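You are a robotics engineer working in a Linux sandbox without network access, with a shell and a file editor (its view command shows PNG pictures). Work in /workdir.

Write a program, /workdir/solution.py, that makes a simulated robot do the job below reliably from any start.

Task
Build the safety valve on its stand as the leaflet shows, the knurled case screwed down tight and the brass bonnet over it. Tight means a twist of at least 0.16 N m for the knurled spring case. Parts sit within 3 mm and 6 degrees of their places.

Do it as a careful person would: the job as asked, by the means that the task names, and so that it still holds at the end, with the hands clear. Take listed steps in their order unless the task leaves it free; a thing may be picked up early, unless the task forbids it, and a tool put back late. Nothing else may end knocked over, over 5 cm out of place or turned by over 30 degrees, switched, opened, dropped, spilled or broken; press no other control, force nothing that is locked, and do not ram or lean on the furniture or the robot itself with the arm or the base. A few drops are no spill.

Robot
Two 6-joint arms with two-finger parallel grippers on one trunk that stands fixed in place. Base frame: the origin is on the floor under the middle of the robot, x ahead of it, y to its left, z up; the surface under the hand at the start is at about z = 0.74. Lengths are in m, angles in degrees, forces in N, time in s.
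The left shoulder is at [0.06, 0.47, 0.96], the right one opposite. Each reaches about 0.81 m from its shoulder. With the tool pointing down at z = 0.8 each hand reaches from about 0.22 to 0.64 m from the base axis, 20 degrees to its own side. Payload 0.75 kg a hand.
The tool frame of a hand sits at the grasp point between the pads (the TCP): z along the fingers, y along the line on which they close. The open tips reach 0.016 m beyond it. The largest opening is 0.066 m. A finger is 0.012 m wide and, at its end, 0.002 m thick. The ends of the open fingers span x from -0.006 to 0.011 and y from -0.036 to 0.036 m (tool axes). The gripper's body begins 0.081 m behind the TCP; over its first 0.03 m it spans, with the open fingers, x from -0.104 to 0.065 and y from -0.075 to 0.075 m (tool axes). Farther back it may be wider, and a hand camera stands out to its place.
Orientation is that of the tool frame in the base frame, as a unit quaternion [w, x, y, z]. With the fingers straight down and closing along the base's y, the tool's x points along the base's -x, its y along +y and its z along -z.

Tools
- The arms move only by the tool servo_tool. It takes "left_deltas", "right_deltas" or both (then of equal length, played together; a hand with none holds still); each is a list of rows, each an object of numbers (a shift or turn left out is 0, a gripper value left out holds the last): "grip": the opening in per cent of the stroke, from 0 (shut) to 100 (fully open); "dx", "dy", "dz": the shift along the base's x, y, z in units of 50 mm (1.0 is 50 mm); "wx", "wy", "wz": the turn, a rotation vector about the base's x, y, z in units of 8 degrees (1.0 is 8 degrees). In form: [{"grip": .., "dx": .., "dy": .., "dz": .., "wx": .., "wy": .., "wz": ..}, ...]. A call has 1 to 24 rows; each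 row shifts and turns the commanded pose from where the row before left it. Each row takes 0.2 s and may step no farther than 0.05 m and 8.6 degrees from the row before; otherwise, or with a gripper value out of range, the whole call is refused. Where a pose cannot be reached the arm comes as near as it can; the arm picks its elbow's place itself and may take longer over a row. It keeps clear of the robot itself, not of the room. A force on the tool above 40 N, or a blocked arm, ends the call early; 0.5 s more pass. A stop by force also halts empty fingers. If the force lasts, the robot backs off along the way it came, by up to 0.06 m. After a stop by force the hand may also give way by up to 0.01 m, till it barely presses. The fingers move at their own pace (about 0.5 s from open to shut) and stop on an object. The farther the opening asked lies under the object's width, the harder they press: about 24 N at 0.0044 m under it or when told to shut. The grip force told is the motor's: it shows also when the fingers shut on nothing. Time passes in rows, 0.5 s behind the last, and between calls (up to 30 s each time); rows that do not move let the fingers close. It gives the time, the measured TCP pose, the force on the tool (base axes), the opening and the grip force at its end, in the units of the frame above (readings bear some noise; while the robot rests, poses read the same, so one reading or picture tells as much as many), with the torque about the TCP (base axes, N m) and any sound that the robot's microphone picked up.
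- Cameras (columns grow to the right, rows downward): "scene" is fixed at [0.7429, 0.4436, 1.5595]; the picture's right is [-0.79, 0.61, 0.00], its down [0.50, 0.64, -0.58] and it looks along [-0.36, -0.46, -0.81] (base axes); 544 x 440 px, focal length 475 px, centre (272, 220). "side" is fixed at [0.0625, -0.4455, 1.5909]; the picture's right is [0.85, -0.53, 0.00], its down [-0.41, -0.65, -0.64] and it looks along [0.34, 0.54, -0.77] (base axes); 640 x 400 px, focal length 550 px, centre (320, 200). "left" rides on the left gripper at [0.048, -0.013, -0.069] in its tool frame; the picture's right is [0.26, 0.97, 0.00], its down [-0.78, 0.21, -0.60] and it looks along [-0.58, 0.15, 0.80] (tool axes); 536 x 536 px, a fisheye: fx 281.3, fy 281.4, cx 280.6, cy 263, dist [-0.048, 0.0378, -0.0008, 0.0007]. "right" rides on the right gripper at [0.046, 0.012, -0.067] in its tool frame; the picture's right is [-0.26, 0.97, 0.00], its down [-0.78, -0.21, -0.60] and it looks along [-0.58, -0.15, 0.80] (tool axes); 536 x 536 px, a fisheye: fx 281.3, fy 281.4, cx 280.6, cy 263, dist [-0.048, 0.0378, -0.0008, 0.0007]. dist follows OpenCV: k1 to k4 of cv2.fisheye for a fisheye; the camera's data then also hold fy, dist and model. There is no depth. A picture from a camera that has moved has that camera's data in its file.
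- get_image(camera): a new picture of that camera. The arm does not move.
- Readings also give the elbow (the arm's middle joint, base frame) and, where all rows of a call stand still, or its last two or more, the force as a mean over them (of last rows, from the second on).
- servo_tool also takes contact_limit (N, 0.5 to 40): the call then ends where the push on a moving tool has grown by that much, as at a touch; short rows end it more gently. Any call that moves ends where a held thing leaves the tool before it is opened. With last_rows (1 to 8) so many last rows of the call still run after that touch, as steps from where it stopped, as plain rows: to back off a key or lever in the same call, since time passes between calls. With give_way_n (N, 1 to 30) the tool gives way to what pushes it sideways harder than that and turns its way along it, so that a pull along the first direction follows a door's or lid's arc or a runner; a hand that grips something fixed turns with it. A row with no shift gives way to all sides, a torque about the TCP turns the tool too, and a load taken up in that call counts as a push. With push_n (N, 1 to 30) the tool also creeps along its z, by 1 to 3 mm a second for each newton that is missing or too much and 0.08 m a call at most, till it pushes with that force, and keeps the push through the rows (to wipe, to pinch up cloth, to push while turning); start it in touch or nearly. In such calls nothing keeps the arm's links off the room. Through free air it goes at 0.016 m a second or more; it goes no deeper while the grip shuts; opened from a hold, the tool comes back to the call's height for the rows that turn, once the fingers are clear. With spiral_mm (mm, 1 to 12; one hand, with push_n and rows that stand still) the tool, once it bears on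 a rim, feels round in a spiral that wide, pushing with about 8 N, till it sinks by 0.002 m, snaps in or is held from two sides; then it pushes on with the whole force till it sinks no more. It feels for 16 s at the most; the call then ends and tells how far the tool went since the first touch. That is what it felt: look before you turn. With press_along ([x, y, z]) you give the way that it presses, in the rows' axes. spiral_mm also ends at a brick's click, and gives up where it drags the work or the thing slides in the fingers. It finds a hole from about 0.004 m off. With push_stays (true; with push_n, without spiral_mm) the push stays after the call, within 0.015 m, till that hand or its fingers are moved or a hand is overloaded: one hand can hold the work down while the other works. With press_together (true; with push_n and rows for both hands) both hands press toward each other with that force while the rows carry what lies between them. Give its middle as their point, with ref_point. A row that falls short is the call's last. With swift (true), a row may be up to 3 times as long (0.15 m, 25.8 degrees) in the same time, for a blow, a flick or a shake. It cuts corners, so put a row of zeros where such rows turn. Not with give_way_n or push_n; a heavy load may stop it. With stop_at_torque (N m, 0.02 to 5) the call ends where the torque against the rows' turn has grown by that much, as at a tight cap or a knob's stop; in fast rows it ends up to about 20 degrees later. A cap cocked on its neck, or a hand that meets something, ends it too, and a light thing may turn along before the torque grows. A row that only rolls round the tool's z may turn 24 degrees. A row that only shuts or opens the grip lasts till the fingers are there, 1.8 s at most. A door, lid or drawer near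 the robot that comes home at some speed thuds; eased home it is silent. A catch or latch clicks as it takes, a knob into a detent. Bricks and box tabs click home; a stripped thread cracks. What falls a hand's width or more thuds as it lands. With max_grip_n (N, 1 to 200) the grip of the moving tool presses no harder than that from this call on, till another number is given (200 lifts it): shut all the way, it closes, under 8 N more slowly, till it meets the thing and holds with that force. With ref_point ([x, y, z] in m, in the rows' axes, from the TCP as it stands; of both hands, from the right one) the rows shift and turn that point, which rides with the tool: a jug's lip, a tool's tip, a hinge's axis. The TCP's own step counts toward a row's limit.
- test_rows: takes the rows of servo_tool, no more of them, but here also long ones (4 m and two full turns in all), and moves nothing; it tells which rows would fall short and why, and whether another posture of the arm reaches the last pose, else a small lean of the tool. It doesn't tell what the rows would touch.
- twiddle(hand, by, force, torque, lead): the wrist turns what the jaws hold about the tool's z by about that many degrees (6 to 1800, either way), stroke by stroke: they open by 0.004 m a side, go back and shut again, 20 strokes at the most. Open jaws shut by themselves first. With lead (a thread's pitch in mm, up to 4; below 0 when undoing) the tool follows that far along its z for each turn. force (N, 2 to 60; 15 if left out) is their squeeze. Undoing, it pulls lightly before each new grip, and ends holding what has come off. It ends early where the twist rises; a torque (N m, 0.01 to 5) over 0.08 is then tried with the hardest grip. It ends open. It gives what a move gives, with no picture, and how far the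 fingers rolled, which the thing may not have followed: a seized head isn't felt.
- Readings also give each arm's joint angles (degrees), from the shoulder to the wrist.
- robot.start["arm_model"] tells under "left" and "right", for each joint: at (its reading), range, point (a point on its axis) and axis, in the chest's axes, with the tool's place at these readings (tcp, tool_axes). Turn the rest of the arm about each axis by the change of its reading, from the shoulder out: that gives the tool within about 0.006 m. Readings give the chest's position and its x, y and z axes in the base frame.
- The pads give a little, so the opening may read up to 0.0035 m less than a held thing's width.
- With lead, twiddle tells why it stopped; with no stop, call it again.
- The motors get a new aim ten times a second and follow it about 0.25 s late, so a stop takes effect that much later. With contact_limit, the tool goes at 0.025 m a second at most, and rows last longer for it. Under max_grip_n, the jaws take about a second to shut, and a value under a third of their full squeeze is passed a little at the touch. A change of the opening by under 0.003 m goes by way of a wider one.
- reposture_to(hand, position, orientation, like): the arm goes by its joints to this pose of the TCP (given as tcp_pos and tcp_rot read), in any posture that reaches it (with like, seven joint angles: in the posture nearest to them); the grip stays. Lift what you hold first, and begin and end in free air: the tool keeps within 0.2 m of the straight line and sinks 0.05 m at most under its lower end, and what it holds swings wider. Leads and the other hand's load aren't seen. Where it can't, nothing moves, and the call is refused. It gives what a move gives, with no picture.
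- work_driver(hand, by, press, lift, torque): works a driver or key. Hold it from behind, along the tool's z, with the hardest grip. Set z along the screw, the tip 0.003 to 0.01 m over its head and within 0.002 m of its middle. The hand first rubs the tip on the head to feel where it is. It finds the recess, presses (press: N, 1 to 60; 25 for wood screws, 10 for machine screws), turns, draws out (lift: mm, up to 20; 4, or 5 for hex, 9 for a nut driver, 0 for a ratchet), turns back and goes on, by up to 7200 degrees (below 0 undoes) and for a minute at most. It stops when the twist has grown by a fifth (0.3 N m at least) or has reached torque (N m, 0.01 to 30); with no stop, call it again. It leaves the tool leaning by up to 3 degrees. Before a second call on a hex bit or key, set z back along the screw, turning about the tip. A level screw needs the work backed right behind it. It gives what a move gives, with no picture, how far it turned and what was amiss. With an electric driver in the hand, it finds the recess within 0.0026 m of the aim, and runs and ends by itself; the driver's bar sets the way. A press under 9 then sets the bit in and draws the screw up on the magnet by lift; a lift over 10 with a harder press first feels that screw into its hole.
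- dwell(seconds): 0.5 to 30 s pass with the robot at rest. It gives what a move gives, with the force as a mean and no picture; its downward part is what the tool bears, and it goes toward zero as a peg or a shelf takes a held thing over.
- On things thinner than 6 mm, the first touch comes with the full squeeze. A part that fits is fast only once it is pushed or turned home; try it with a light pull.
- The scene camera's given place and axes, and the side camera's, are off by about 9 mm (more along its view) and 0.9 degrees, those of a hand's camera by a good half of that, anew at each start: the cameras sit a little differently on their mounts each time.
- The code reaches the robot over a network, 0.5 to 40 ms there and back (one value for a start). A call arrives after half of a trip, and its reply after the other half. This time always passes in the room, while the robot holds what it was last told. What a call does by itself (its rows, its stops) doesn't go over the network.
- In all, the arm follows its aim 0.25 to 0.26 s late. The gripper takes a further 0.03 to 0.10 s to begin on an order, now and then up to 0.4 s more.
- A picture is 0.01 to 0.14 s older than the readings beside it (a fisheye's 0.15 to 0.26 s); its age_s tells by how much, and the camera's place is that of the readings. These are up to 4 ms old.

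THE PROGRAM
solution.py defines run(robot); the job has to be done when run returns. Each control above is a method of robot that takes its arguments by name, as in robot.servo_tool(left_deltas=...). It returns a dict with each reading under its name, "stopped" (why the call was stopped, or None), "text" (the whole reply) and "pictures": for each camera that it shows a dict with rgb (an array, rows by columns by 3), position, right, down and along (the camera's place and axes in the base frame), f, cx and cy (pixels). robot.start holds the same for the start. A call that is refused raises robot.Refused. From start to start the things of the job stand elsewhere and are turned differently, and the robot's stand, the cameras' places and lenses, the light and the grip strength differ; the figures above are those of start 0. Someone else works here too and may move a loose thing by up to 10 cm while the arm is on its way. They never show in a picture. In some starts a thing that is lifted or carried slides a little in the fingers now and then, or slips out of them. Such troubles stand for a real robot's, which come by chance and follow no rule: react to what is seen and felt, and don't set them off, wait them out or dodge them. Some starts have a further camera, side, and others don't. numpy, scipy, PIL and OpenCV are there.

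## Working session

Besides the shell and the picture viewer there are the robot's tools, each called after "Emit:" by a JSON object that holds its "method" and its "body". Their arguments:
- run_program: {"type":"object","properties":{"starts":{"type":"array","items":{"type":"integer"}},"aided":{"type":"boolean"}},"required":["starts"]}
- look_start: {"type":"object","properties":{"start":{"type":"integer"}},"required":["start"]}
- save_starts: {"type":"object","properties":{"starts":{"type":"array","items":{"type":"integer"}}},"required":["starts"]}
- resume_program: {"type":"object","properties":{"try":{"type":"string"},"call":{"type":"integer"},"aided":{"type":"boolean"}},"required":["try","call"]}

Start 0 reads:
t: 0.0
left_tcp_pos: [0.3343, 0.1148, 0.9951]
left_tcp_rot: [-0.008, 0.002, 1.0, 0.01]
left_wrist_force: [0.3, 0.2, 0.5]
left_moment: [0.01, 0.04, -0.01]
left_gripper_width: 0.0663
left_gripper_force: 0.0
left_joint angles: [52.3, 19.2, 0.0, 76.3, 0.1, 85.9, 52.0]
left_elbow: [0.1519, 0.3482, 1.2248]
right_tcp_pos: [0.3616, -0.2087, 1.0528]
right_tcp_rot: [-0.008, -0.003, 1.0, -0.006]
right_wrist_force: [-0.3, -0.4, -0.7]
right_moment: [-0.01, 0.04, 0.02]
right_gripper_width: 0.0659
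right_gripper_force: 0.1
right_joint angles: [40.9, 8.5, 0.0, 80.7, 0.0, 92.0, 40.5]
right_elbow: [0.1387, -0.4034, 1.2508]
chest position: [-0.0001, -0.0, 0.96]
chest axes: [[1.0, 0.0, 0.0], [0.0, 1.0, 0.0], [0.0, 0.0, 1.0]]
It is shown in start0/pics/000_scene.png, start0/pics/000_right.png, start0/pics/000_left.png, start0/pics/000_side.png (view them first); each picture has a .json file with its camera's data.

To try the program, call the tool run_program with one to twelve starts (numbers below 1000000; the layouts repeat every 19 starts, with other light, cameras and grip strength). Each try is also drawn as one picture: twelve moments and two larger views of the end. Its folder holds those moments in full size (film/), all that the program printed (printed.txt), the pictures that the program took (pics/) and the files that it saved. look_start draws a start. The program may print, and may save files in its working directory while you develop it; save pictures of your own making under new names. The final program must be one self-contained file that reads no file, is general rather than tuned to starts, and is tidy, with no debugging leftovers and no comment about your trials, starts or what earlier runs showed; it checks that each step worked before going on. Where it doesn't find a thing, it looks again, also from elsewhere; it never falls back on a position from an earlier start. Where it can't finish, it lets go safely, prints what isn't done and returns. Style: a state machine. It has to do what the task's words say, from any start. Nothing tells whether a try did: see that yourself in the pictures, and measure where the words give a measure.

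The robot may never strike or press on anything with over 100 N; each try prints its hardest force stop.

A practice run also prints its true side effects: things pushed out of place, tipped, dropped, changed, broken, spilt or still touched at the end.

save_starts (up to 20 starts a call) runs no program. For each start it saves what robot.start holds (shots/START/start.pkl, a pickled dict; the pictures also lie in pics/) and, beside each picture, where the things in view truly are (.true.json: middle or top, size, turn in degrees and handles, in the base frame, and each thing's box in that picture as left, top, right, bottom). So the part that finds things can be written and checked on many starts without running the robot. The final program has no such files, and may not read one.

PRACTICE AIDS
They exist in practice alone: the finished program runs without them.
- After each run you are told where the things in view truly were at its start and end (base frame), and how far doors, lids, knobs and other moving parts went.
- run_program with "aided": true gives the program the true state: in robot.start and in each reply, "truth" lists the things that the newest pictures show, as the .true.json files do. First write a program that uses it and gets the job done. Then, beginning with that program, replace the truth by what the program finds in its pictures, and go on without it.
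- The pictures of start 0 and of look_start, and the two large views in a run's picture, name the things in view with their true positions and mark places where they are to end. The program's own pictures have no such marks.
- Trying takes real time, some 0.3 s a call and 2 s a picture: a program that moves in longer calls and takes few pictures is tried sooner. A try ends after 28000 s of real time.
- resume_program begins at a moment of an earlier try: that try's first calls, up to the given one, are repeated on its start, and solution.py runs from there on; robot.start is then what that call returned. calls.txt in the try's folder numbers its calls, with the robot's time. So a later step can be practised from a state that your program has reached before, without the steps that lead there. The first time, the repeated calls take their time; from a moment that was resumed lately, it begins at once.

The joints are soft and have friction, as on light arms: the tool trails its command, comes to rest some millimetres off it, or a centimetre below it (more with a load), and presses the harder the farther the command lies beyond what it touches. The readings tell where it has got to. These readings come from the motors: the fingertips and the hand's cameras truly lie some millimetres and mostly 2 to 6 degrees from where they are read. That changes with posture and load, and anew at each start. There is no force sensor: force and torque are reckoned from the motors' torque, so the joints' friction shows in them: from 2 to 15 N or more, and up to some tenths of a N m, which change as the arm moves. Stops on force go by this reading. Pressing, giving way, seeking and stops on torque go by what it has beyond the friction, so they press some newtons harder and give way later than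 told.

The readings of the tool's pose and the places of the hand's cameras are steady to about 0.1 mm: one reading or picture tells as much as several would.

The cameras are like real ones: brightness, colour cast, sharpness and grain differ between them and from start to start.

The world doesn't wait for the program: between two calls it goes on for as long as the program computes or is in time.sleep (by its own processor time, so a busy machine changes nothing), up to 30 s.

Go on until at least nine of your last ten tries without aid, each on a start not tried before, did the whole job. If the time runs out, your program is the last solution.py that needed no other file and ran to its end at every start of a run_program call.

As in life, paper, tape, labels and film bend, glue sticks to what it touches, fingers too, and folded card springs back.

```bash
cd /workdir; ls -laR . | head -50; for f in start0/pics/*.json; do echo $f; cat $f; echo; done; nproc; free -g; python3 -c "import cv2, scipy, numpy; print(cv2.__version__, scipy.__version__, numpy.__version__)"; pip list 2>/dev/null
```

```text
.:
total 16
drwxr-xr-x  4 agent agent 4096 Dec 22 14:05 .
drwxr-xr-x 22 root  root  4096 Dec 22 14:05 ..
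drwxr-xr-x  2 agent agent 4096 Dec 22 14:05 pics
drwxr-xr-x  3 agent agent 4096 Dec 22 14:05 start0

./pics:
total 8
drwxr-xr-x 2 agent agent 4096 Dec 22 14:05 .
drwxr-xr-x 4 agent agent 4096 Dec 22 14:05 ..

./start0:
total 12
drwxr-xr-x 3 agent agent 4096 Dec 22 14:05 .
drwxr-xr-x 4 agent agent 4096 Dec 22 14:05 ..
drwxr-xr-x 2 agent agent 4096 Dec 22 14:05 pics

./start0/pics:
total 1320
drwxr-xr-x 2 agent agent   4096 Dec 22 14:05 .
drwxr-xr-x 3 agent agent   4096 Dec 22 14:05 ..
-rw-r--r-- 1 agent agent    272 Jan  1  1970 000_left.json
-rw-r--r-- 1 agent agent 325946 Jan  1  1970 000_left.png
-rw-r--r-- 1 agent agent    276 Jan  1  1970 000_right.json
-rw-r--r-- 1 agent agent 346319 Jan  1  1970 000_right.png
-rw-r--r-- 1 agent agent    197 Jan  1  1970 000_scene.json
-rw-r--r-- 1 agent agent 327601 Jan  1  1970 000_scene.png
-rw-r--r-- 1 agent agent    198 Jan  1  1970 000_side.json
-rw-r--r-- 1 agent agent 321708 Jan  1  1970 000_side.png
start0/pics/000_left.json
{"position": [0.2874, 0.1002, 1.0639], "right": [-0.253, 0.9671, 0.0232], "down": [0.7848, 0.1912, 0.5895], "along": [0.5658, 0.1674, -0.8074], "f": 281.3, "cx": 280.6, "cy": 263.0, "fy": 281.4, "dist": [-0.048, 0.0378, -0.0008, 0.0007], "model": "fisheye", "age_s": 0.18}
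start0/pics/000_right.json
{"position": [0.3164, -0.1953, 1.1199], "right": [0.2503, 0.9681, -0.0148], "down": [0.7854, -0.1941, 0.5878], "along": [0.5661, -0.1587, -0.8088], "f": 281.3, "cx": 280.6, "cy": 263.0, "fy": 281.4, "dist": [-0.048, 0.0378, -0.0008, 0.0007], "model": "fisheye", "age_s": 0.25}
start0/pics/000_scene.json
{"position": [0.7429, 0.4436, 1.5595], "right": [-0.7889, 0.6146, 0.0], "down": [0.4996, 0.6413, -0.5823], "along": [-0.3579, -0.4594, -0.813], "f": 475.4, "cx": 272.0, "cy": 220.0, "age_s": 0.042}
start0/pics/000_side.json
{"position": [0.0625, -0.4455, 1.5909], "right": [0.8464, -0.5326, 0.0], "down": [-0.4096, -0.651, -0.6391], "along": [0.3403, 0.5409, -0.7692], "f": 549.5, "cx": 320.0, "cy": 200.0, "age_s": 0.044}
2
               total        used        free      shared  buff/cache   available
Mem:               3           0           3           0           0           3
Swap:              0           0           0
4.12.0 1.16.1 2.3.5
```

View /workdir/start0/pics/000_scene.png

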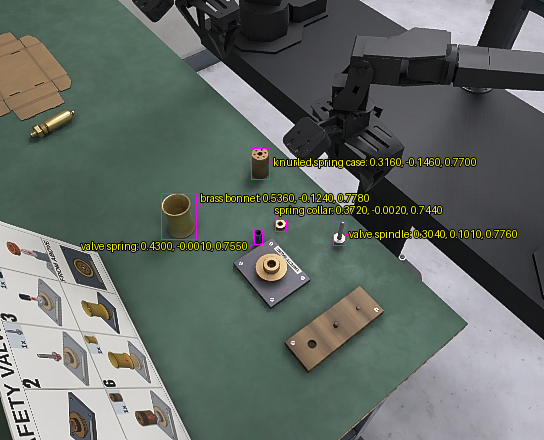

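View /workdir/start0/pics/000_right.png

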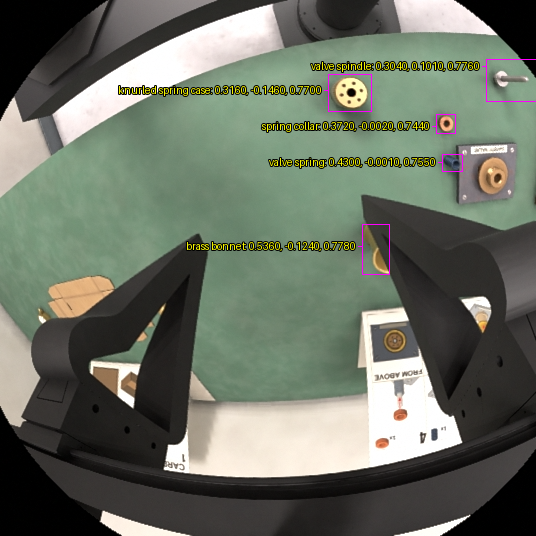

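View /workdir/start0/pics/000_left.png

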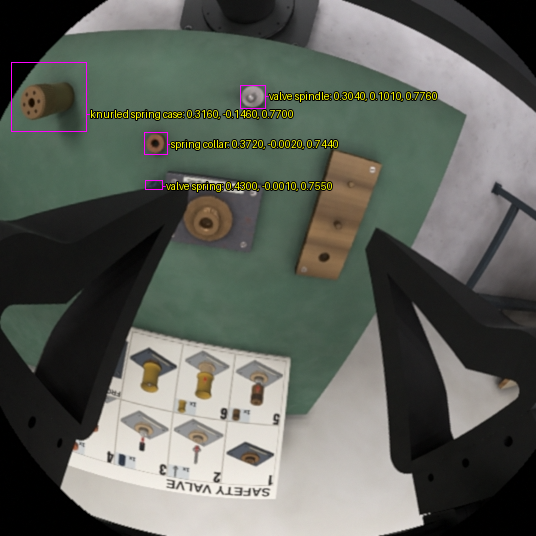

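View /workdir/start0/pics/000_side.png

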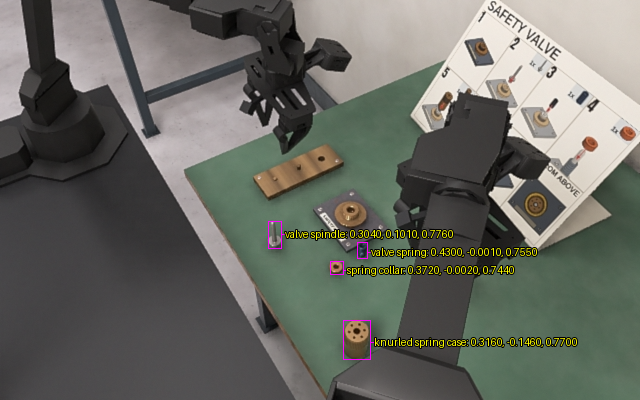

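Emit:
{"method": "save_starts", "body": {"starts": [0,1,2,3,4,5,6,7,8,9,10,11,12,13,14,15,16,17,18]}}

```text
shots/0: start.pkl, pics/000_scene.true.json, pics/000_right.true.json, pics/000_left.true.json, pics/000_side.true.json
shots/1: start.pkl, pics/000_scene.true.json, pics/000_right.true.json, pics/000_left.true.json, pics/000_side.true.json
shots/2: start.pkl, pics/000_scene.true.json, pics/000_right.true.json, pics/000_left.true.json, pics/000_side.true.json
shots/3: start.pkl, pics/000_scene.true.json, pics/000_right.true.json, pics/000_left.true.json, pics/000_side.true.json
shots/4: start.pkl, pics/000_scene.true.json, pics/000_right.true.json, pics/000_left.true.json, pics/000_side.true.json
shots/5: start.pkl, pics/000_scene.true.json, pics/000_right.true.json, pics/000_left.true.json, pics/000_side.true.json
shots/6: start.pkl, pics/000_scene.true.json, pics/000_right.true.json, pics/000_left.true.json, pics/000_side.true.json
shots/7: start.pkl, pics/000_scene.true.json, pics/000_right.true.json, pics/000_left.true.json, pics/000_side.true.json
shots/8: start.pkl, pics/000_scene.true.json, pics/000_right.true.json, pics/000_left.true.json, pics/000_side.true.json
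shots/9: start.pkl, pics/000_scene.true.json, pics/000_right.true.json, pics/000_left.true.json, pics/000_side.true.json
shots/10: start.pkl, pics/000_scene.true.json, pics/000_right.true.json, pics/000_left.true.json, pics/000_side.true.json
shots/11: start.pkl, pics/000_scene.true.json, pics/000_right.true.json, pics/000_left.true.json, pics/000_side.true.json
shots/12: start.pkl, pics/000_scene.true.json, pics/000_right.true.json, pics/000_left.true.json, pics/000_side.true.json
shots/13: start.pkl, pics/000_scene.true.json, pics/000_right.true.json, pics/000_left.true.json, pics/000_side.true.json
shots/14: start.pkl, pics/000_scene.true.json, pics/000_right.true.json, pics/000_left.true.json, pics/000_side.true.json
shots/15: start.pkl, pics/000_scene.true.json, pics/000_right.true.json, pics/000_left.true.json, pics/000_side.true.json
shots/16: start.pkl, pics/000_scene.true.json, pics/000_right.true.json, pics/000_left.true.json, pics/000_side.true.json
shots/17: start.pkl, pics/000_scene.true.json, pics/000_right.true.json, pics/000_left.true.json, pics/000_side.true.json
shots/18: start.pkl, pics/000_scene.true.json, pics/000_right.true.json, pics/000_left.true.json, pics/000_side.true.json
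```

```bash
cd /workdir; mkdir -p tmp; cat > tmp/m.py <<'E'
import pickle, json, cv2, numpy as np, glob
ims=[]
for s in range(19):
    d=pickle.load(open(f'shots/{s}/start.pkl','rb'))
    th={}
    for f in glob.glob(f'shots/{s}/pics/*.true.json'):
        for t in json.load(open(f))['things']: th[t['name']]=t
    print(s, list(d['pictures']), d['left_tcp_pos'], d['right_tcp_pos'], d['chest position'], d['arm_model']['left']['point'][1], np.round(d['pictures']['scene']['position'],2))
    for n,t in sorted(th.items()): print('   ',n,t['centre'],t['size'],t['tilt'],t['foot_top_z'])
    im=d['pictures']['scene']['rgb'].copy()
    im=cv2.resize(im,(544,440))
    cv2.putText(im,str(s),(5,25),0,1,(255,255,0),2)
    ims.append(im)
ims.append(ims[0]*0)
for k in range(0,20,6):
    a=ims[k:k+6]
    while len(a)<6: a.append(a[0]*0)
    cv2.imwrite(f'tmp/sc{k}.png',np.vstack([np.hstack(a[:3]),np.hstack(a[3:])])[...,::-1])
E
python3 tmp/m.py
```

```text
0 ['scene', 'right', 'left', 'side'] [0.3343, 0.1148, 0.9951] [0.3616, -0.2087, 1.0528] [-0.0001, -0.0, 0.96] [0.06, 0.47, 0.0] [0.74 0.44 1.56]
    brass bonnet [0.536, -0.124, 0.778] [0.058, 0.058, 0.077] 0 [0.74, 0.817]
    knurled spring case [0.316, -0.146, 0.77] [0.04, 0.04, 0.061] 0 [0.74, 0.801]
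    spring collar [0.372, -0.002, 0.744] [0.023, 0.023, 0.009] 0 [0.74, 0.749]
    valve spindle [0.304, 0.101, 0.776] [0.024, 0.024, 0.072] 0 [0.74, 0.812]
    valve spring [0.43, -0.001, 0.755] [0.017, 0.017, 0.03] 0 [0.74, 0.77]
1 ['scene', 'right', 'left', 'side'] [0.3716, 0.1905, 1.0256] [0.2762, -0.0841, 1.0794] [0.0002, -0.0001, 0.9602] [0.06, 0.47, 0.0] [-0.19 -0.34  1.39]
    brass bonnet [0.292, -0.021, 0.778] [0.058, 0.058, 0.077] 0 [0.74, 0.817]
    knurled spring case [0.475, -0.08, 0.77] [0.04, 0.04, 0.061] 0 [0.74, 0.801]
    safety valve leaflet [0.648, 0.167, 0.873] [0.42, 0.193, 0.265] 0 [0.74, 1.005]
    spring collar [0.485, 0.221, 0.744] [0.023, 0.023, 0.009] 0 [0.74, 0.749]
    valve spindle [0.285, 0.102, 0.776] [0.024, 0.024, 0.072] 0 [0.74, 0.812]
    valve spring [0.508, 0.036, 0.755] [0.017, 0.017, 0.03] 0 [0.74, 0.77]
2 ['scene', 'right', 'left', 'side'] [0.3275, 0.1332, 1.0225] [0.2696, -0.1039, 1.0676] [-0.0001, -0.0001, 0.9601] [0.06, 0.47, 0.0] [0.24 0.72 1.31]
    brass bonnet [0.48, -0.132, 0.778] [0.058, 0.058, 0.077] 0 [0.74, 0.817]
    knurled spring case [0.502, 0.011, 0.77] [0.04, 0.04, 0.061] 0 [0.74, 0.801]
    safety valve leaflet [0.71, 0.056, 0.873] [0.42, 0.193, 0.265] 0 [0.74, 1.005]
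    spring collar [0.485, 0.242, 0.744] [0.023, 0.023, 0.009] 0 [0.74, 0.749]
    valve spindle [0.356, -0.128, 0.776] [0.024, 0.024, 0.072] 0 [0.74, 0.812]
    valve spring [0.491, -0.042, 0.755] [0.017, 0.017, 0.03] 0 [0.74, 0.77]
3 ['scene', 'right', 'left', 'side'] [0.3886, 0.2147, 0.9827] [0.2804, -0.0679, 1.0385] [0.0003, -0.0, 0.9601] [0.06, 0.47, 0.0] [0.32 0.63 1.46]
    brass bonnet [0.34, 0.069, 0.778] [0.058, 0.058, 0.077] 0 [0.74, 0.817]
    knurled spring case [0.294, -0.125, 0.77] [0.04, 0.04, 0.061] 0 [0.74, 0.801]
    safety valve leaflet [0.755, 0.0, 0.873] [0.42, 0.193, 0.265] 0 [0.74, 1.005]
    spring collar [0.553, 0.153, 0.744] [0.023, 0.023, 0.009] 0 [0.74, 0.749]
    valve spindle [0.501, 0.002, 0.776] [0.024, 0.024, 0.072] 0 [0.74, 0.812]
    valve spring [0.365, 0.185, 0.755] [0.017, 0.017, 0.03] 0 [0.74, 0.77]
4 ['scene', 'right', 'left', 'side'] [0.2605, 0.1276, 1.0834] [0.385, -0.1592, 0.983] [-0.0002, -0.0001, 0.96] [0.06, 0.47, 0.0] [0.15 0.58 1.52]
    brass bonnet [0.285, -0.029, 0.778] [0.058, 0.058, 0.077] 0 [0.74, 0.817]
    knurled spring case [0.499, -0.017, 0.77] [0.04, 0.04, 0.061] 0 [0.74, 0.801]
    safety valve leaflet [0.724, 0.077, 0.873] [0.42, 0.193, 0.265] 0 [0.74, 1.005]
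    spring collar [0.479, 0.264, 0.744] [0.023, 0.023, 0.009] 0 [0.74, 0.749]
    valve spindle [0.457, -0.135, 0.776] [0.024, 0.024, 0.072] 0 [0.74, 0.812]
    valve spring [0.38, -0.066, 0.748] [0.017, 0.017, 0.03] 90 [0.737, 0.76]
5 ['scene', 'right', 'left', 'side'] [0.2729, 0.0975, 1.0672] [0.2619, -0.1228, 1.0668] [0.0001, 0.0001, 0.9599] [0.06, 0.47, 0.0] [ 0.09 -0.67  1.38]
    brass bonnet [0.42, -0.132, 0.778] [0.058, 0.058, 0.077] 0 [0.74, 0.817]
    knurled spring case [0.546, -0.051, 0.77] [0.04, 0.04, 0.061] 0 [0.74, 0.801]
    spring collar [0.313, 0.11, 0.744] [0.023, 0.023, 0.009] 0 [0.74, 0.749]
    valve spindle [0.534, 0.104, 0.776] [0.024, 0.024, 0.072] 0 [0.74, 0.812]
    valve spring [0.424, -0.023, 0.765] [0.017, 0.017, 0.03] 0 [0.75, 0.78]
6 ['scene', 'right', 'left', 'side'] [0.3389, 0.0988, 1.0268] [0.3066, -0.1768, 1.0818] [-0.0001, 0.0, 0.9601] [0.06, 0.47, 0.0] [0.32 0.53 1.53]
    brass bonnet [0.54, -0.148, 0.778] [0.058, 0.058, 0.077] 0 [0.74, 0.817]
    knurled spring case [0.456, -0.174, 0.77] [0.04, 0.04, 0.061] 0 [0.74, 0.801]
    spring collar [0.437, 0.079, 0.758] [0.023, 0.023, 0.009] 0 [0.754, 0.763]
    valve spindle [0.263, -0.119, 0.776] [0.024, 0.024, 0.072] 0 [0.74, 0.812]
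    valve spring [0.341, 0.141, 0.755] [0.017, 0.017, 0.03] 0 [0.74, 0.77]
7 ['scene', 'right', 'left', 'side'] [0.3523, 0.2259, 1.0554] [0.3314, -0.1196, 1.0102] [-0.0001, 0.0, 0.9602] [0.06, 0.47, 0.0] [-0.19  1.28  1.69]
    brass bonnet [0.576, -0.104, 0.778] [0.058, 0.058, 0.077] 0 [0.74, 0.817]
    knurled spring case [0.442, -0.07, 0.77] [0.04, 0.04, 0.061] 0 [0.74, 0.801]
    spring collar [0.301, 0.181, 0.744] [0.023, 0.023, 0.009] 0 [0.74, 0.749]
    valve spindle [0.357, 0.11, 0.776] [0.024, 0.024, 0.072] 0 [0.74, 0.812]
    valve spring [0.564, 0.125, 0.755] [0.017, 0.017, 0.03] 0 [0.74, 0.77]
8 ['scene', 'right', 'left', 'side'] [0.322, 0.1461, 0.9973] [0.4115, -0.2578, 0.9959] [-0.0, 0.0001, 0.9599] [0.06, 0.47, 0.0] [0.87 0.3  1.47]
    brass bonnet [0.515, -0.032, 0.778] [0.058, 0.058, 0.077] 0 [0.74, 0.817]
    knurled spring case [0.473, -0.192, 0.77] [0.04, 0.04, 0.061] 0 [0.74, 0.801]
    safety valve leaflet [0.726, -0.154, 0.873] [0.42, 0.193, 0.265] 0 [0.74, 1.005]
    spring collar [0.325, 0.18, 0.744] [0.023, 0.023, 0.009] 0 [0.74, 0.749]
    valve spindle [0.31, -0.182, 0.776] [0.024, 0.024, 0.072] 0 [0.74, 0.812]
    valve spring [0.305, 0.138, 0.755] [0.017, 0.017, 0.03] 0 [0.74, 0.77]
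9 ['scene', 'right', 'left', 'side'] [0.3418, 0.0908, 1.0183] [0.3437, -0.237, 1.0035] [-0.0, 0.0001, 0.96] [0.06, 0.47, 0.0] [ 0.17 -1.09  1.62]
    brass bonnet [0.43, -0.26, 0.778] [0.058, 0.058, 0.077] 0 [0.74, 0.817]
    knurled spring case [0.514, -0.033, 0.77] [0.04, 0.04, 0.061] 0 [0.74, 0.801]
    spring collar [0.489, 0.032, 0.744] [0.023, 0.023, 0.009] 0 [0.74, 0.749]
    valve spindle [0.253, 0.062, 0.776] [0.024, 0.024, 0.072] 0 [0.74, 0.812]
    valve spring [0.338, 0.006, 0.755] [0.017, 0.017, 0.03] 0 [0.74, 0.77]
10 ['scene', 'right', 'left', 'side'] [0.2759, 0.0894, 1.0693] [0.3783, -0.2657, 1.0534] [-0.0001, -0.0, 0.96] [0.06, 0.47, 0.0] [ 0.71 -0.39  1.53]
    brass bonnet [0.485, -0.146, 0.778] [0.058, 0.058, 0.077] 0 [0.74, 0.817]
    knurled spring case [0.365, -0.221, 0.77] [0.04, 0.04, 0.061] 0 [0.74, 0.801]
    spring collar [0.515, 0.14, 0.744] [0.023, 0.023, 0.009] 0 [0.74, 0.749]
    valve spindle [0.549, 0.041, 0.776] [0.024, 0.024, 0.072] 0 [0.74, 0.812]
    valve spring [0.368, -0.139, 0.755] [0.017, 0.017, 0.03] 0 [0.74, 0.77]
11 ['scene', 'right', 'left', 'side'] [0.3276, 0.1345, 1.0536] [0.3236, -0.142, 1.0399] [0.0001, -0.0001, 0.9598] [0.06, 0.47, 0.0] [0.17 0.67 1.32]
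    brass bonnet [0.517, -0.177, 0.778] [0.058, 0.058, 0.077] 0 [0.74, 0.817]
    knurled spring case [0.49, -0.015, 0.77] [0.04, 0.04, 0.061] 0 [0.74, 0.801]
    spring collar [0.503, 0.187, 0.744] [0.023, 0.023, 0.009] 0 [0.74, 0.749]
    valve spindle [0.409, -0.167, 0.776] [0.024, 0.024, 0.072] 0 [0.74, 0.812]
    valve spring [0.286, -0.027, 0.755] [0.017, 0.017, 0.03] 0 [0.74, 0.77]
12 ['scene', 'right', 'left', 'side'] [0.2659, 0.1155, 1.0745] [0.3751, -0.1835, 1.0116] [0.0001, -0.0001, 0.9599] [0.06, 0.47, 0.0] [0.3  0.58 1.49]
    brass bonnet [0.537, -0.169, 0.778] [0.058, 0.058, 0.077] 0 [0.74, 0.817]
    knurled spring case [0.441, -0.114, 0.77] [0.04, 0.04, 0.061] 0 [0.74, 0.801]
    safety valve leaflet [0.746, -0.061, 0.873] [0.42, 0.193, 0.265] 0 [0.74, 1.005]
    spring collar [0.484, 0.18, 0.751] [0.023, 0.023, 0.009] 47 [0.739, 0.763]
    valve spindle [0.256, 0.106, 0.749] [0.024, 0.024, 0.072] 98 [0.73, 0.768]
    valve spring [0.337, -0.027, 0.748] [0.017, 0.017, 0.03] 90 [0.736, 0.76]
13 ['scene', 'right', 'left', 'side'] [0.3501, 0.0396, 0.9582] [0.3197, -0.2705, 1.0891] [0.0002, -0.0, 0.96] [0.06, 0.47, 0.0] [-0.1 -0.6  1.9]
    brass bonnet [0.539, -0.237, 0.778] [0.058, 0.058, 0.077] 0 [0.74, 0.817]
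    knurled spring case [0.404, -0.241, 0.77] [0.04, 0.04, 0.061] 0 [0.74, 0.801]
    spring collar [0.292, -0.111, 0.744] [0.023, 0.023, 0.009] 0 [0.74, 0.749]
    valve spindle [0.327, -0.207, 0.776] [0.024, 0.024, 0.072] 0 [0.74, 0.812]
    valve spring [0.49, 0.07, 0.748] [0.017, 0.017, 0.03] 90 [0.737, 0.76]
14 ['scene', 'right', 'left', 'side'] [0.316, 0.1598, 1.0484] [0.3777, -0.1771, 0.9877] [0.0001, 0.0001, 0.96] [0.06, 0.47, 0.0] [-0.25  0.41  1.37]
    brass bonnet [0.487, -0.047, 0.778] [0.058, 0.058, 0.077] 0 [0.74, 0.817]
    knurled spring case [0.344, -0.154, 0.77] [0.04, 0.04, 0.061] 0 [0.74, 0.801]
    safety valve leaflet [0.704, 0.004, 0.873] [0.42, 0.193, 0.265] 0 [0.74, 1.005]
    spring collar [0.477, 0.057, 0.744] [0.023, 0.023, 0.009] 0 [0.74, 0.749]
    valve spindle [0.407, -0.126, 0.776] [0.024, 0.024, 0.072] 0 [0.74, 0.812]
    valve spring [0.252, 0.211, 0.755] [0.017, 0.017, 0.03] 0 [0.74, 0.77]
15 ['scene', 'right', 'left', 'side'] [0.3298, 0.1278, 1.0442] [0.2699, -0.1031, 1.0579] [0.0, -0.0, 0.96] [0.06, 0.47, 0.0] [ 0.34 -0.67  1.43]
    brass bonnet [0.484, -0.096, 0.778] [0.058, 0.058, 0.077] 0 [0.74, 0.817]
    knurled spring case [0.274, -0.104, 0.77] [0.04, 0.04, 0.061] 0 [0.74, 0.801]
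    spring collar [0.42, -0.03, 0.754] [0.023, 0.023, 0.009] 0 [0.75, 0.759]
    valve spindle [0.227, 0.011, 0.776] [0.024, 0.024, 0.072] 0 [0.74, 0.812]
    valve spring [0.397, 0.279, 0.755] [0.017, 0.017, 0.03] 0 [0.74, 0.77]
16 ['scene', 'right', 'left', 'side'] [0.2724, 0.0988, 1.0675] [0.3192, -0.1518, 1.0512] [-0.0001, 0.0001, 0.9601] [0.06, 0.47, 0.0] [0.26 0.5  1.54]
    brass bonnet [0.516, -0.251, 0.778] [0.058, 0.058, 0.077] 0 [0.74, 0.817]
    knurled spring case [0.309, 0.101, 0.77] [0.04, 0.04, 0.061] 0 [0.74, 0.801]
    spring collar [0.358, -0.097, 0.744] [0.023, 0.023, 0.009] 0 [0.74, 0.749]
    valve spindle [0.489, 0.173, 0.776] [0.024, 0.024, 0.072] 0 [0.74, 0.812]
    valve spring [0.489, -0.057, 0.755] [0.017, 0.017, 0.03] 0 [0.74, 0.77]
17 ['scene', 'right', 'left', 'side'] [0.3512, 0.0294, 0.9575] [0.4164, -0.3749, 1.0602] [0.0, 0.0, 0.9599] [0.06, 0.47, 0.0] [0.78 0.16 1.57]
    brass bonnet [0.391, -0.379, 0.778] [0.058, 0.058, 0.077] 0 [0.74, 0.817]
    knurled spring case [0.326, -0.247, 0.77] [0.04, 0.04, 0.061] 0 [0.74, 0.801]
    safety valve leaflet [0.715, -0.077, 0.873] [0.42, 0.193, 0.265] 0 [0.74, 1.005]
    spring collar [0.519, -0.134, 0.744] [0.023, 0.023, 0.009] 0 [0.74, 0.749]
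    valve spindle [0.487, -0.311, 0.776] [0.024, 0.024, 0.072] 0 [0.74, 0.812]
    valve spring [0.429, 0.111, 0.755] [0.017, 0.017, 0.03] 0 [0.74, 0.77]
18 ['scene', 'right', 'left', 'side'] [0.2598, 0.1288, 1.0727] [0.3304, -0.1233, 0.9861] [-0.0, 0.0002, 0.96] [0.06, 0.47, 0.0] [0.23 0.63 1.38]
    brass bonnet [0.53, -0.045, 0.778] [0.058, 0.058, 0.077] 0 [0.74, 0.817]
    knurled spring case [0.293, 0.029, 0.77] [0.04, 0.04, 0.061] 0 [0.74, 0.801]
    safety valve leaflet [0.742, -0.093, 0.873] [0.42, 0.193, 0.265] 0 [0.74, 1.005]
    spring collar [0.464, 0.106, 0.744] [0.023, 0.023, 0.009] 0 [0.74, 0.749]
    valve spindle [0.31, 0.101, 0.776] [0.024, 0.024, 0.072] 0 [0.74, 0.812]
    valve spring [0.491, 0.047, 0.755] [0.017, 0.017, 0.03] 0 [0.74, 0.77]
```

View /workdir/tmp/sc0.png

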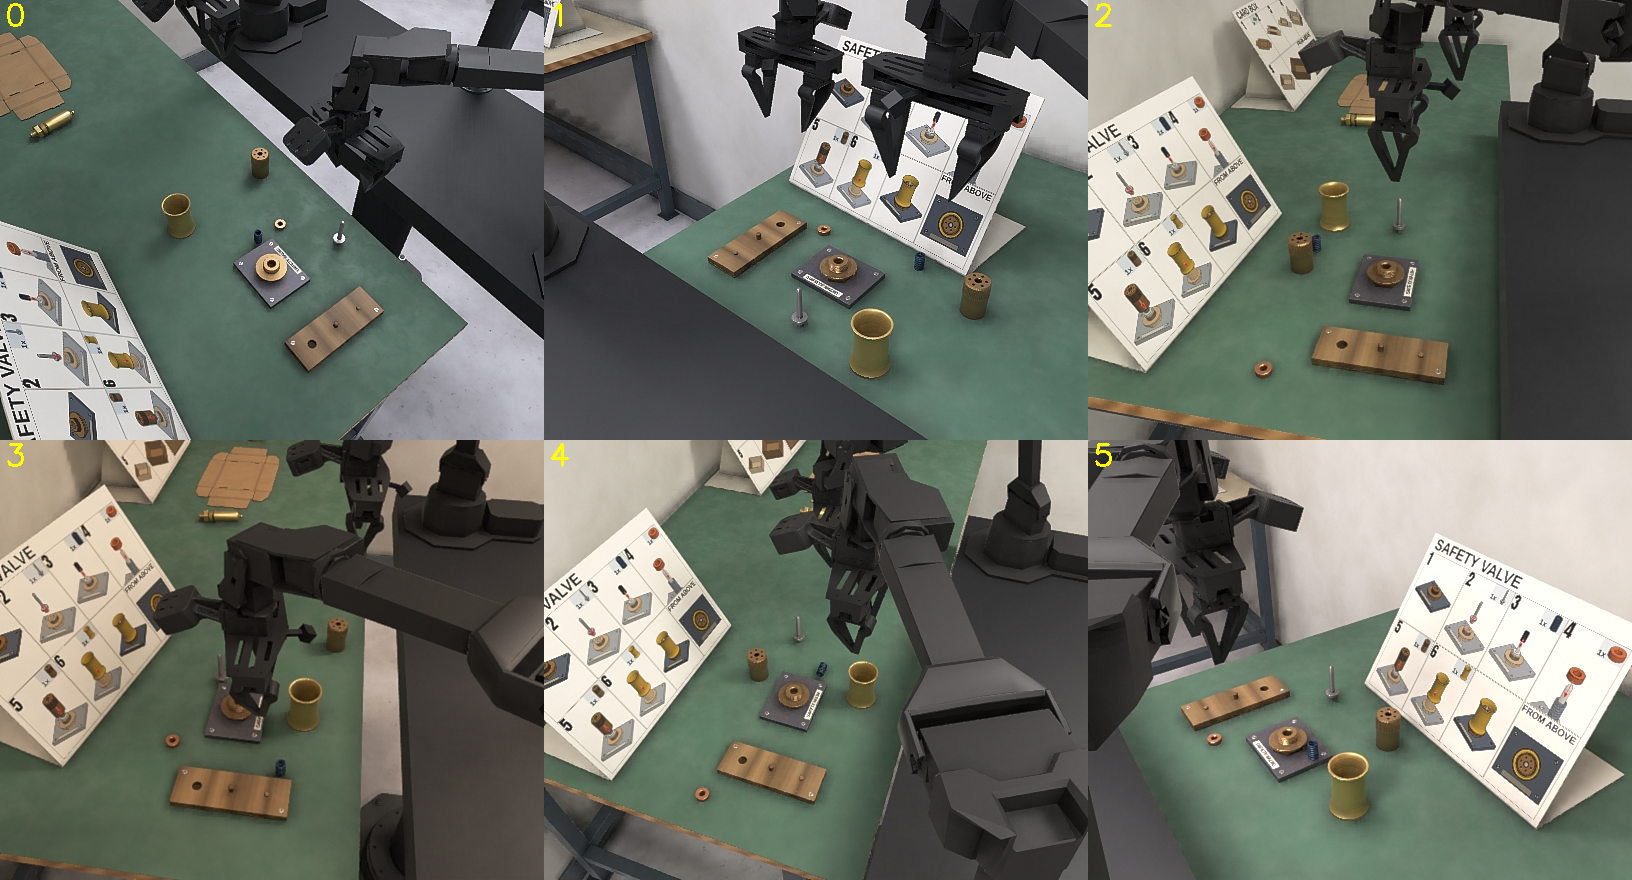

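View /workdir/tmp/sc6.png

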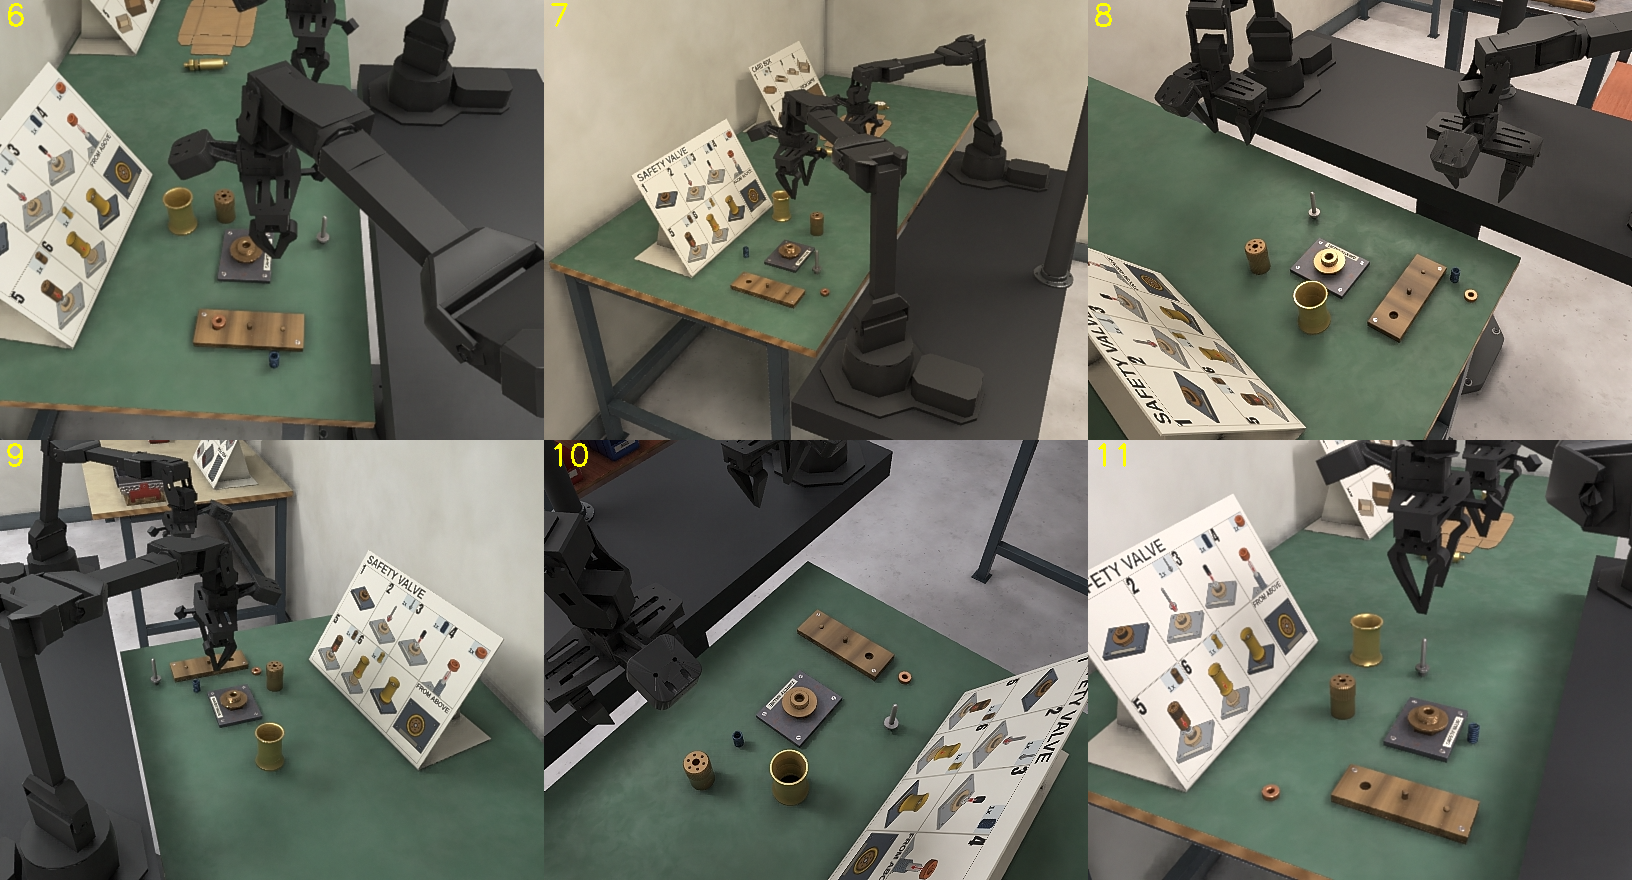

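View /workdir/tmp/sc12.png

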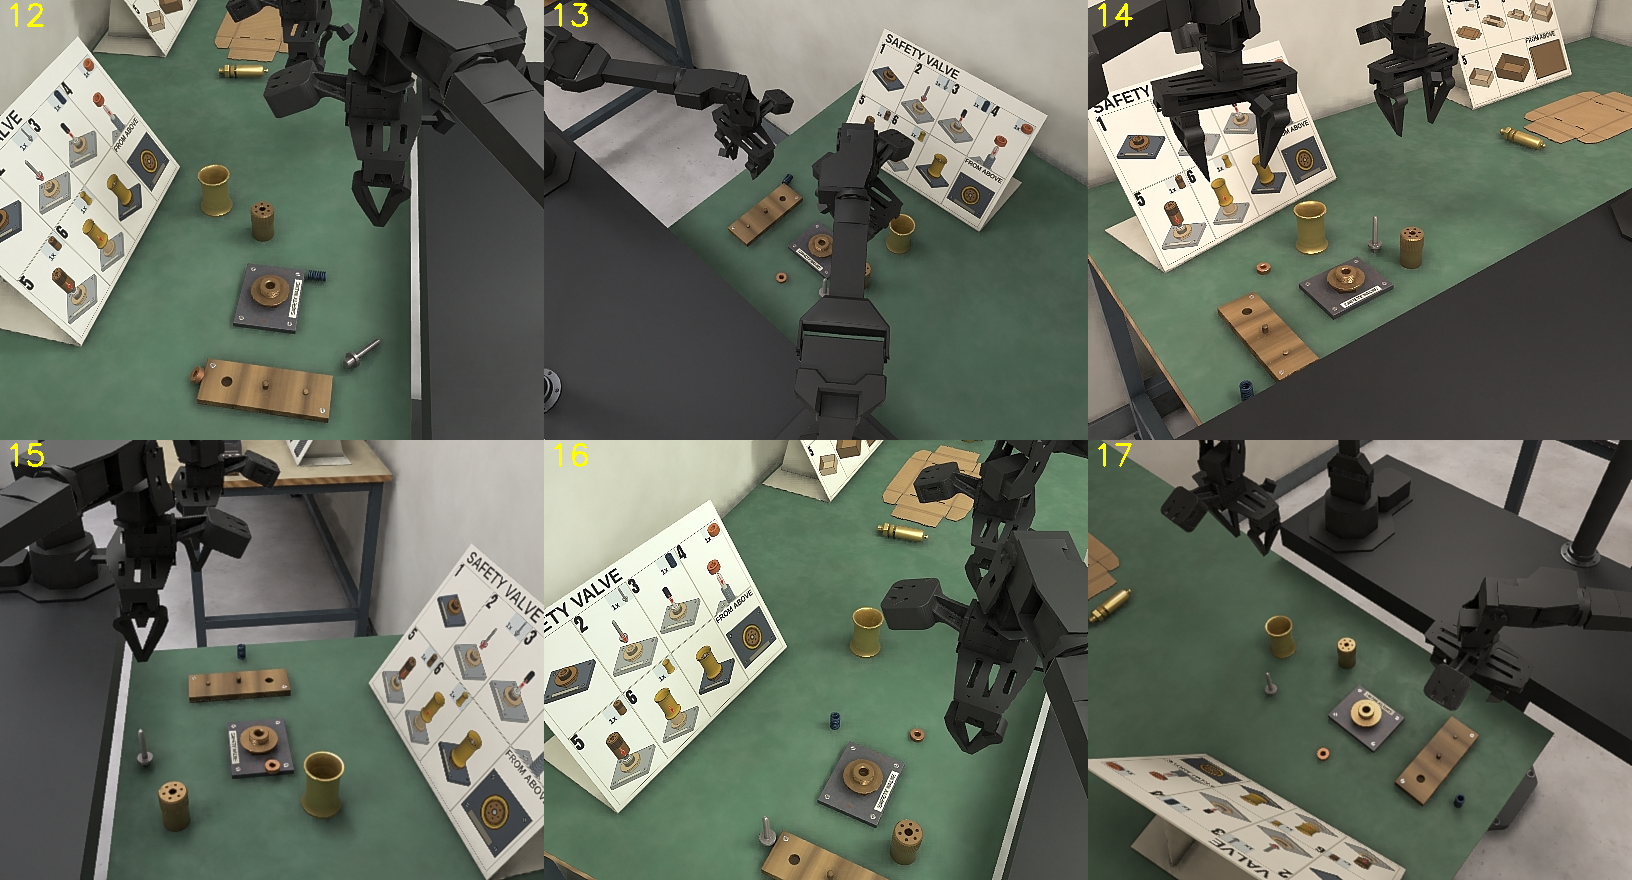

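Emit:
{"method": "look_start", "body": {"start": 12}}

```text
t: 0.0
left_tcp_pos: [0.2659, 0.1155, 1.0745]
left_tcp_rot: [-0.005, 0.001, 1.0, 0.01]
left_wrist_force: [0.1, 0.1, -0.7]
left_moment: [0.03, 0.04, 0.03]
left_gripper_width: 0.0661
left_gripper_force: 0.0
left_joint angles: [59.9, 11.1, 0.0, 72.9, 0.0, 97.2, 59.6]
left_elbow: [0.1199, 0.3704, 1.2436]
right_tcp_pos: [0.3751, -0.1835, 1.0116]
right_tcp_rot: [-0.008, -0.002, 1.0, -0.007]
right_wrist_force: [-0.7, -0.7, 0.3]
right_moment: [-0.04, -0.01, 0.02]
right_gripper_width: 0.066
right_gripper_force: 0.1
right_joint angles: [42.3, 14.1, 0.0, 80.6, 0.0, 86.5, 42.1]
right_elbow: [0.1581, -0.382, 1.2351]
chest position: [0.0001, -0.0001, 0.9599]
chest axes: [[1.0, 0.0004, 0.0], [-0.0004, 1.0, 0.0], [0.0, 0.0, 1.0]]
pictures: runs/002_start12/pics/000_scene.png, runs/002_start12/pics/000_right.png, runs/002_start12/pics/000_left.png, runs/002_start12/pics/000_side.png
```

```bash
cd /workdir; ls runs runs/*/ runs/*/pics; python3 -c "
import cv2,numpy as np
a=[cv2.imread(f'runs/002_start12/pics/000_{c}.png') for c in ['left','right']]
cv2.imwrite('tmp/a.png',cv2.resize(np.hstack(a),None,fx=1.5,fy=1.5,interpolation=cv2.INTER_CUBIC))
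a=cv2.imread('shots/5/pics/000_scene.png')[80:400,270:544]
b=cv2.imread('shots/11/pics/000_scene.png')[40:360,0:240]
cv2.imwrite('tmp/b.png',cv2.resize(np.hstack([a,b]),None,fx=3,fy=3,interpolation=cv2.INTER_CUBIC))
"
```

```text
runs:
002_start12

runs/002_start12/:
pics

runs/002_start12/pics:
000_left.json
000_left.png
000_right.json
000_right.png
000_scene.json
000_scene.png
000_side.json
000_side.png
```

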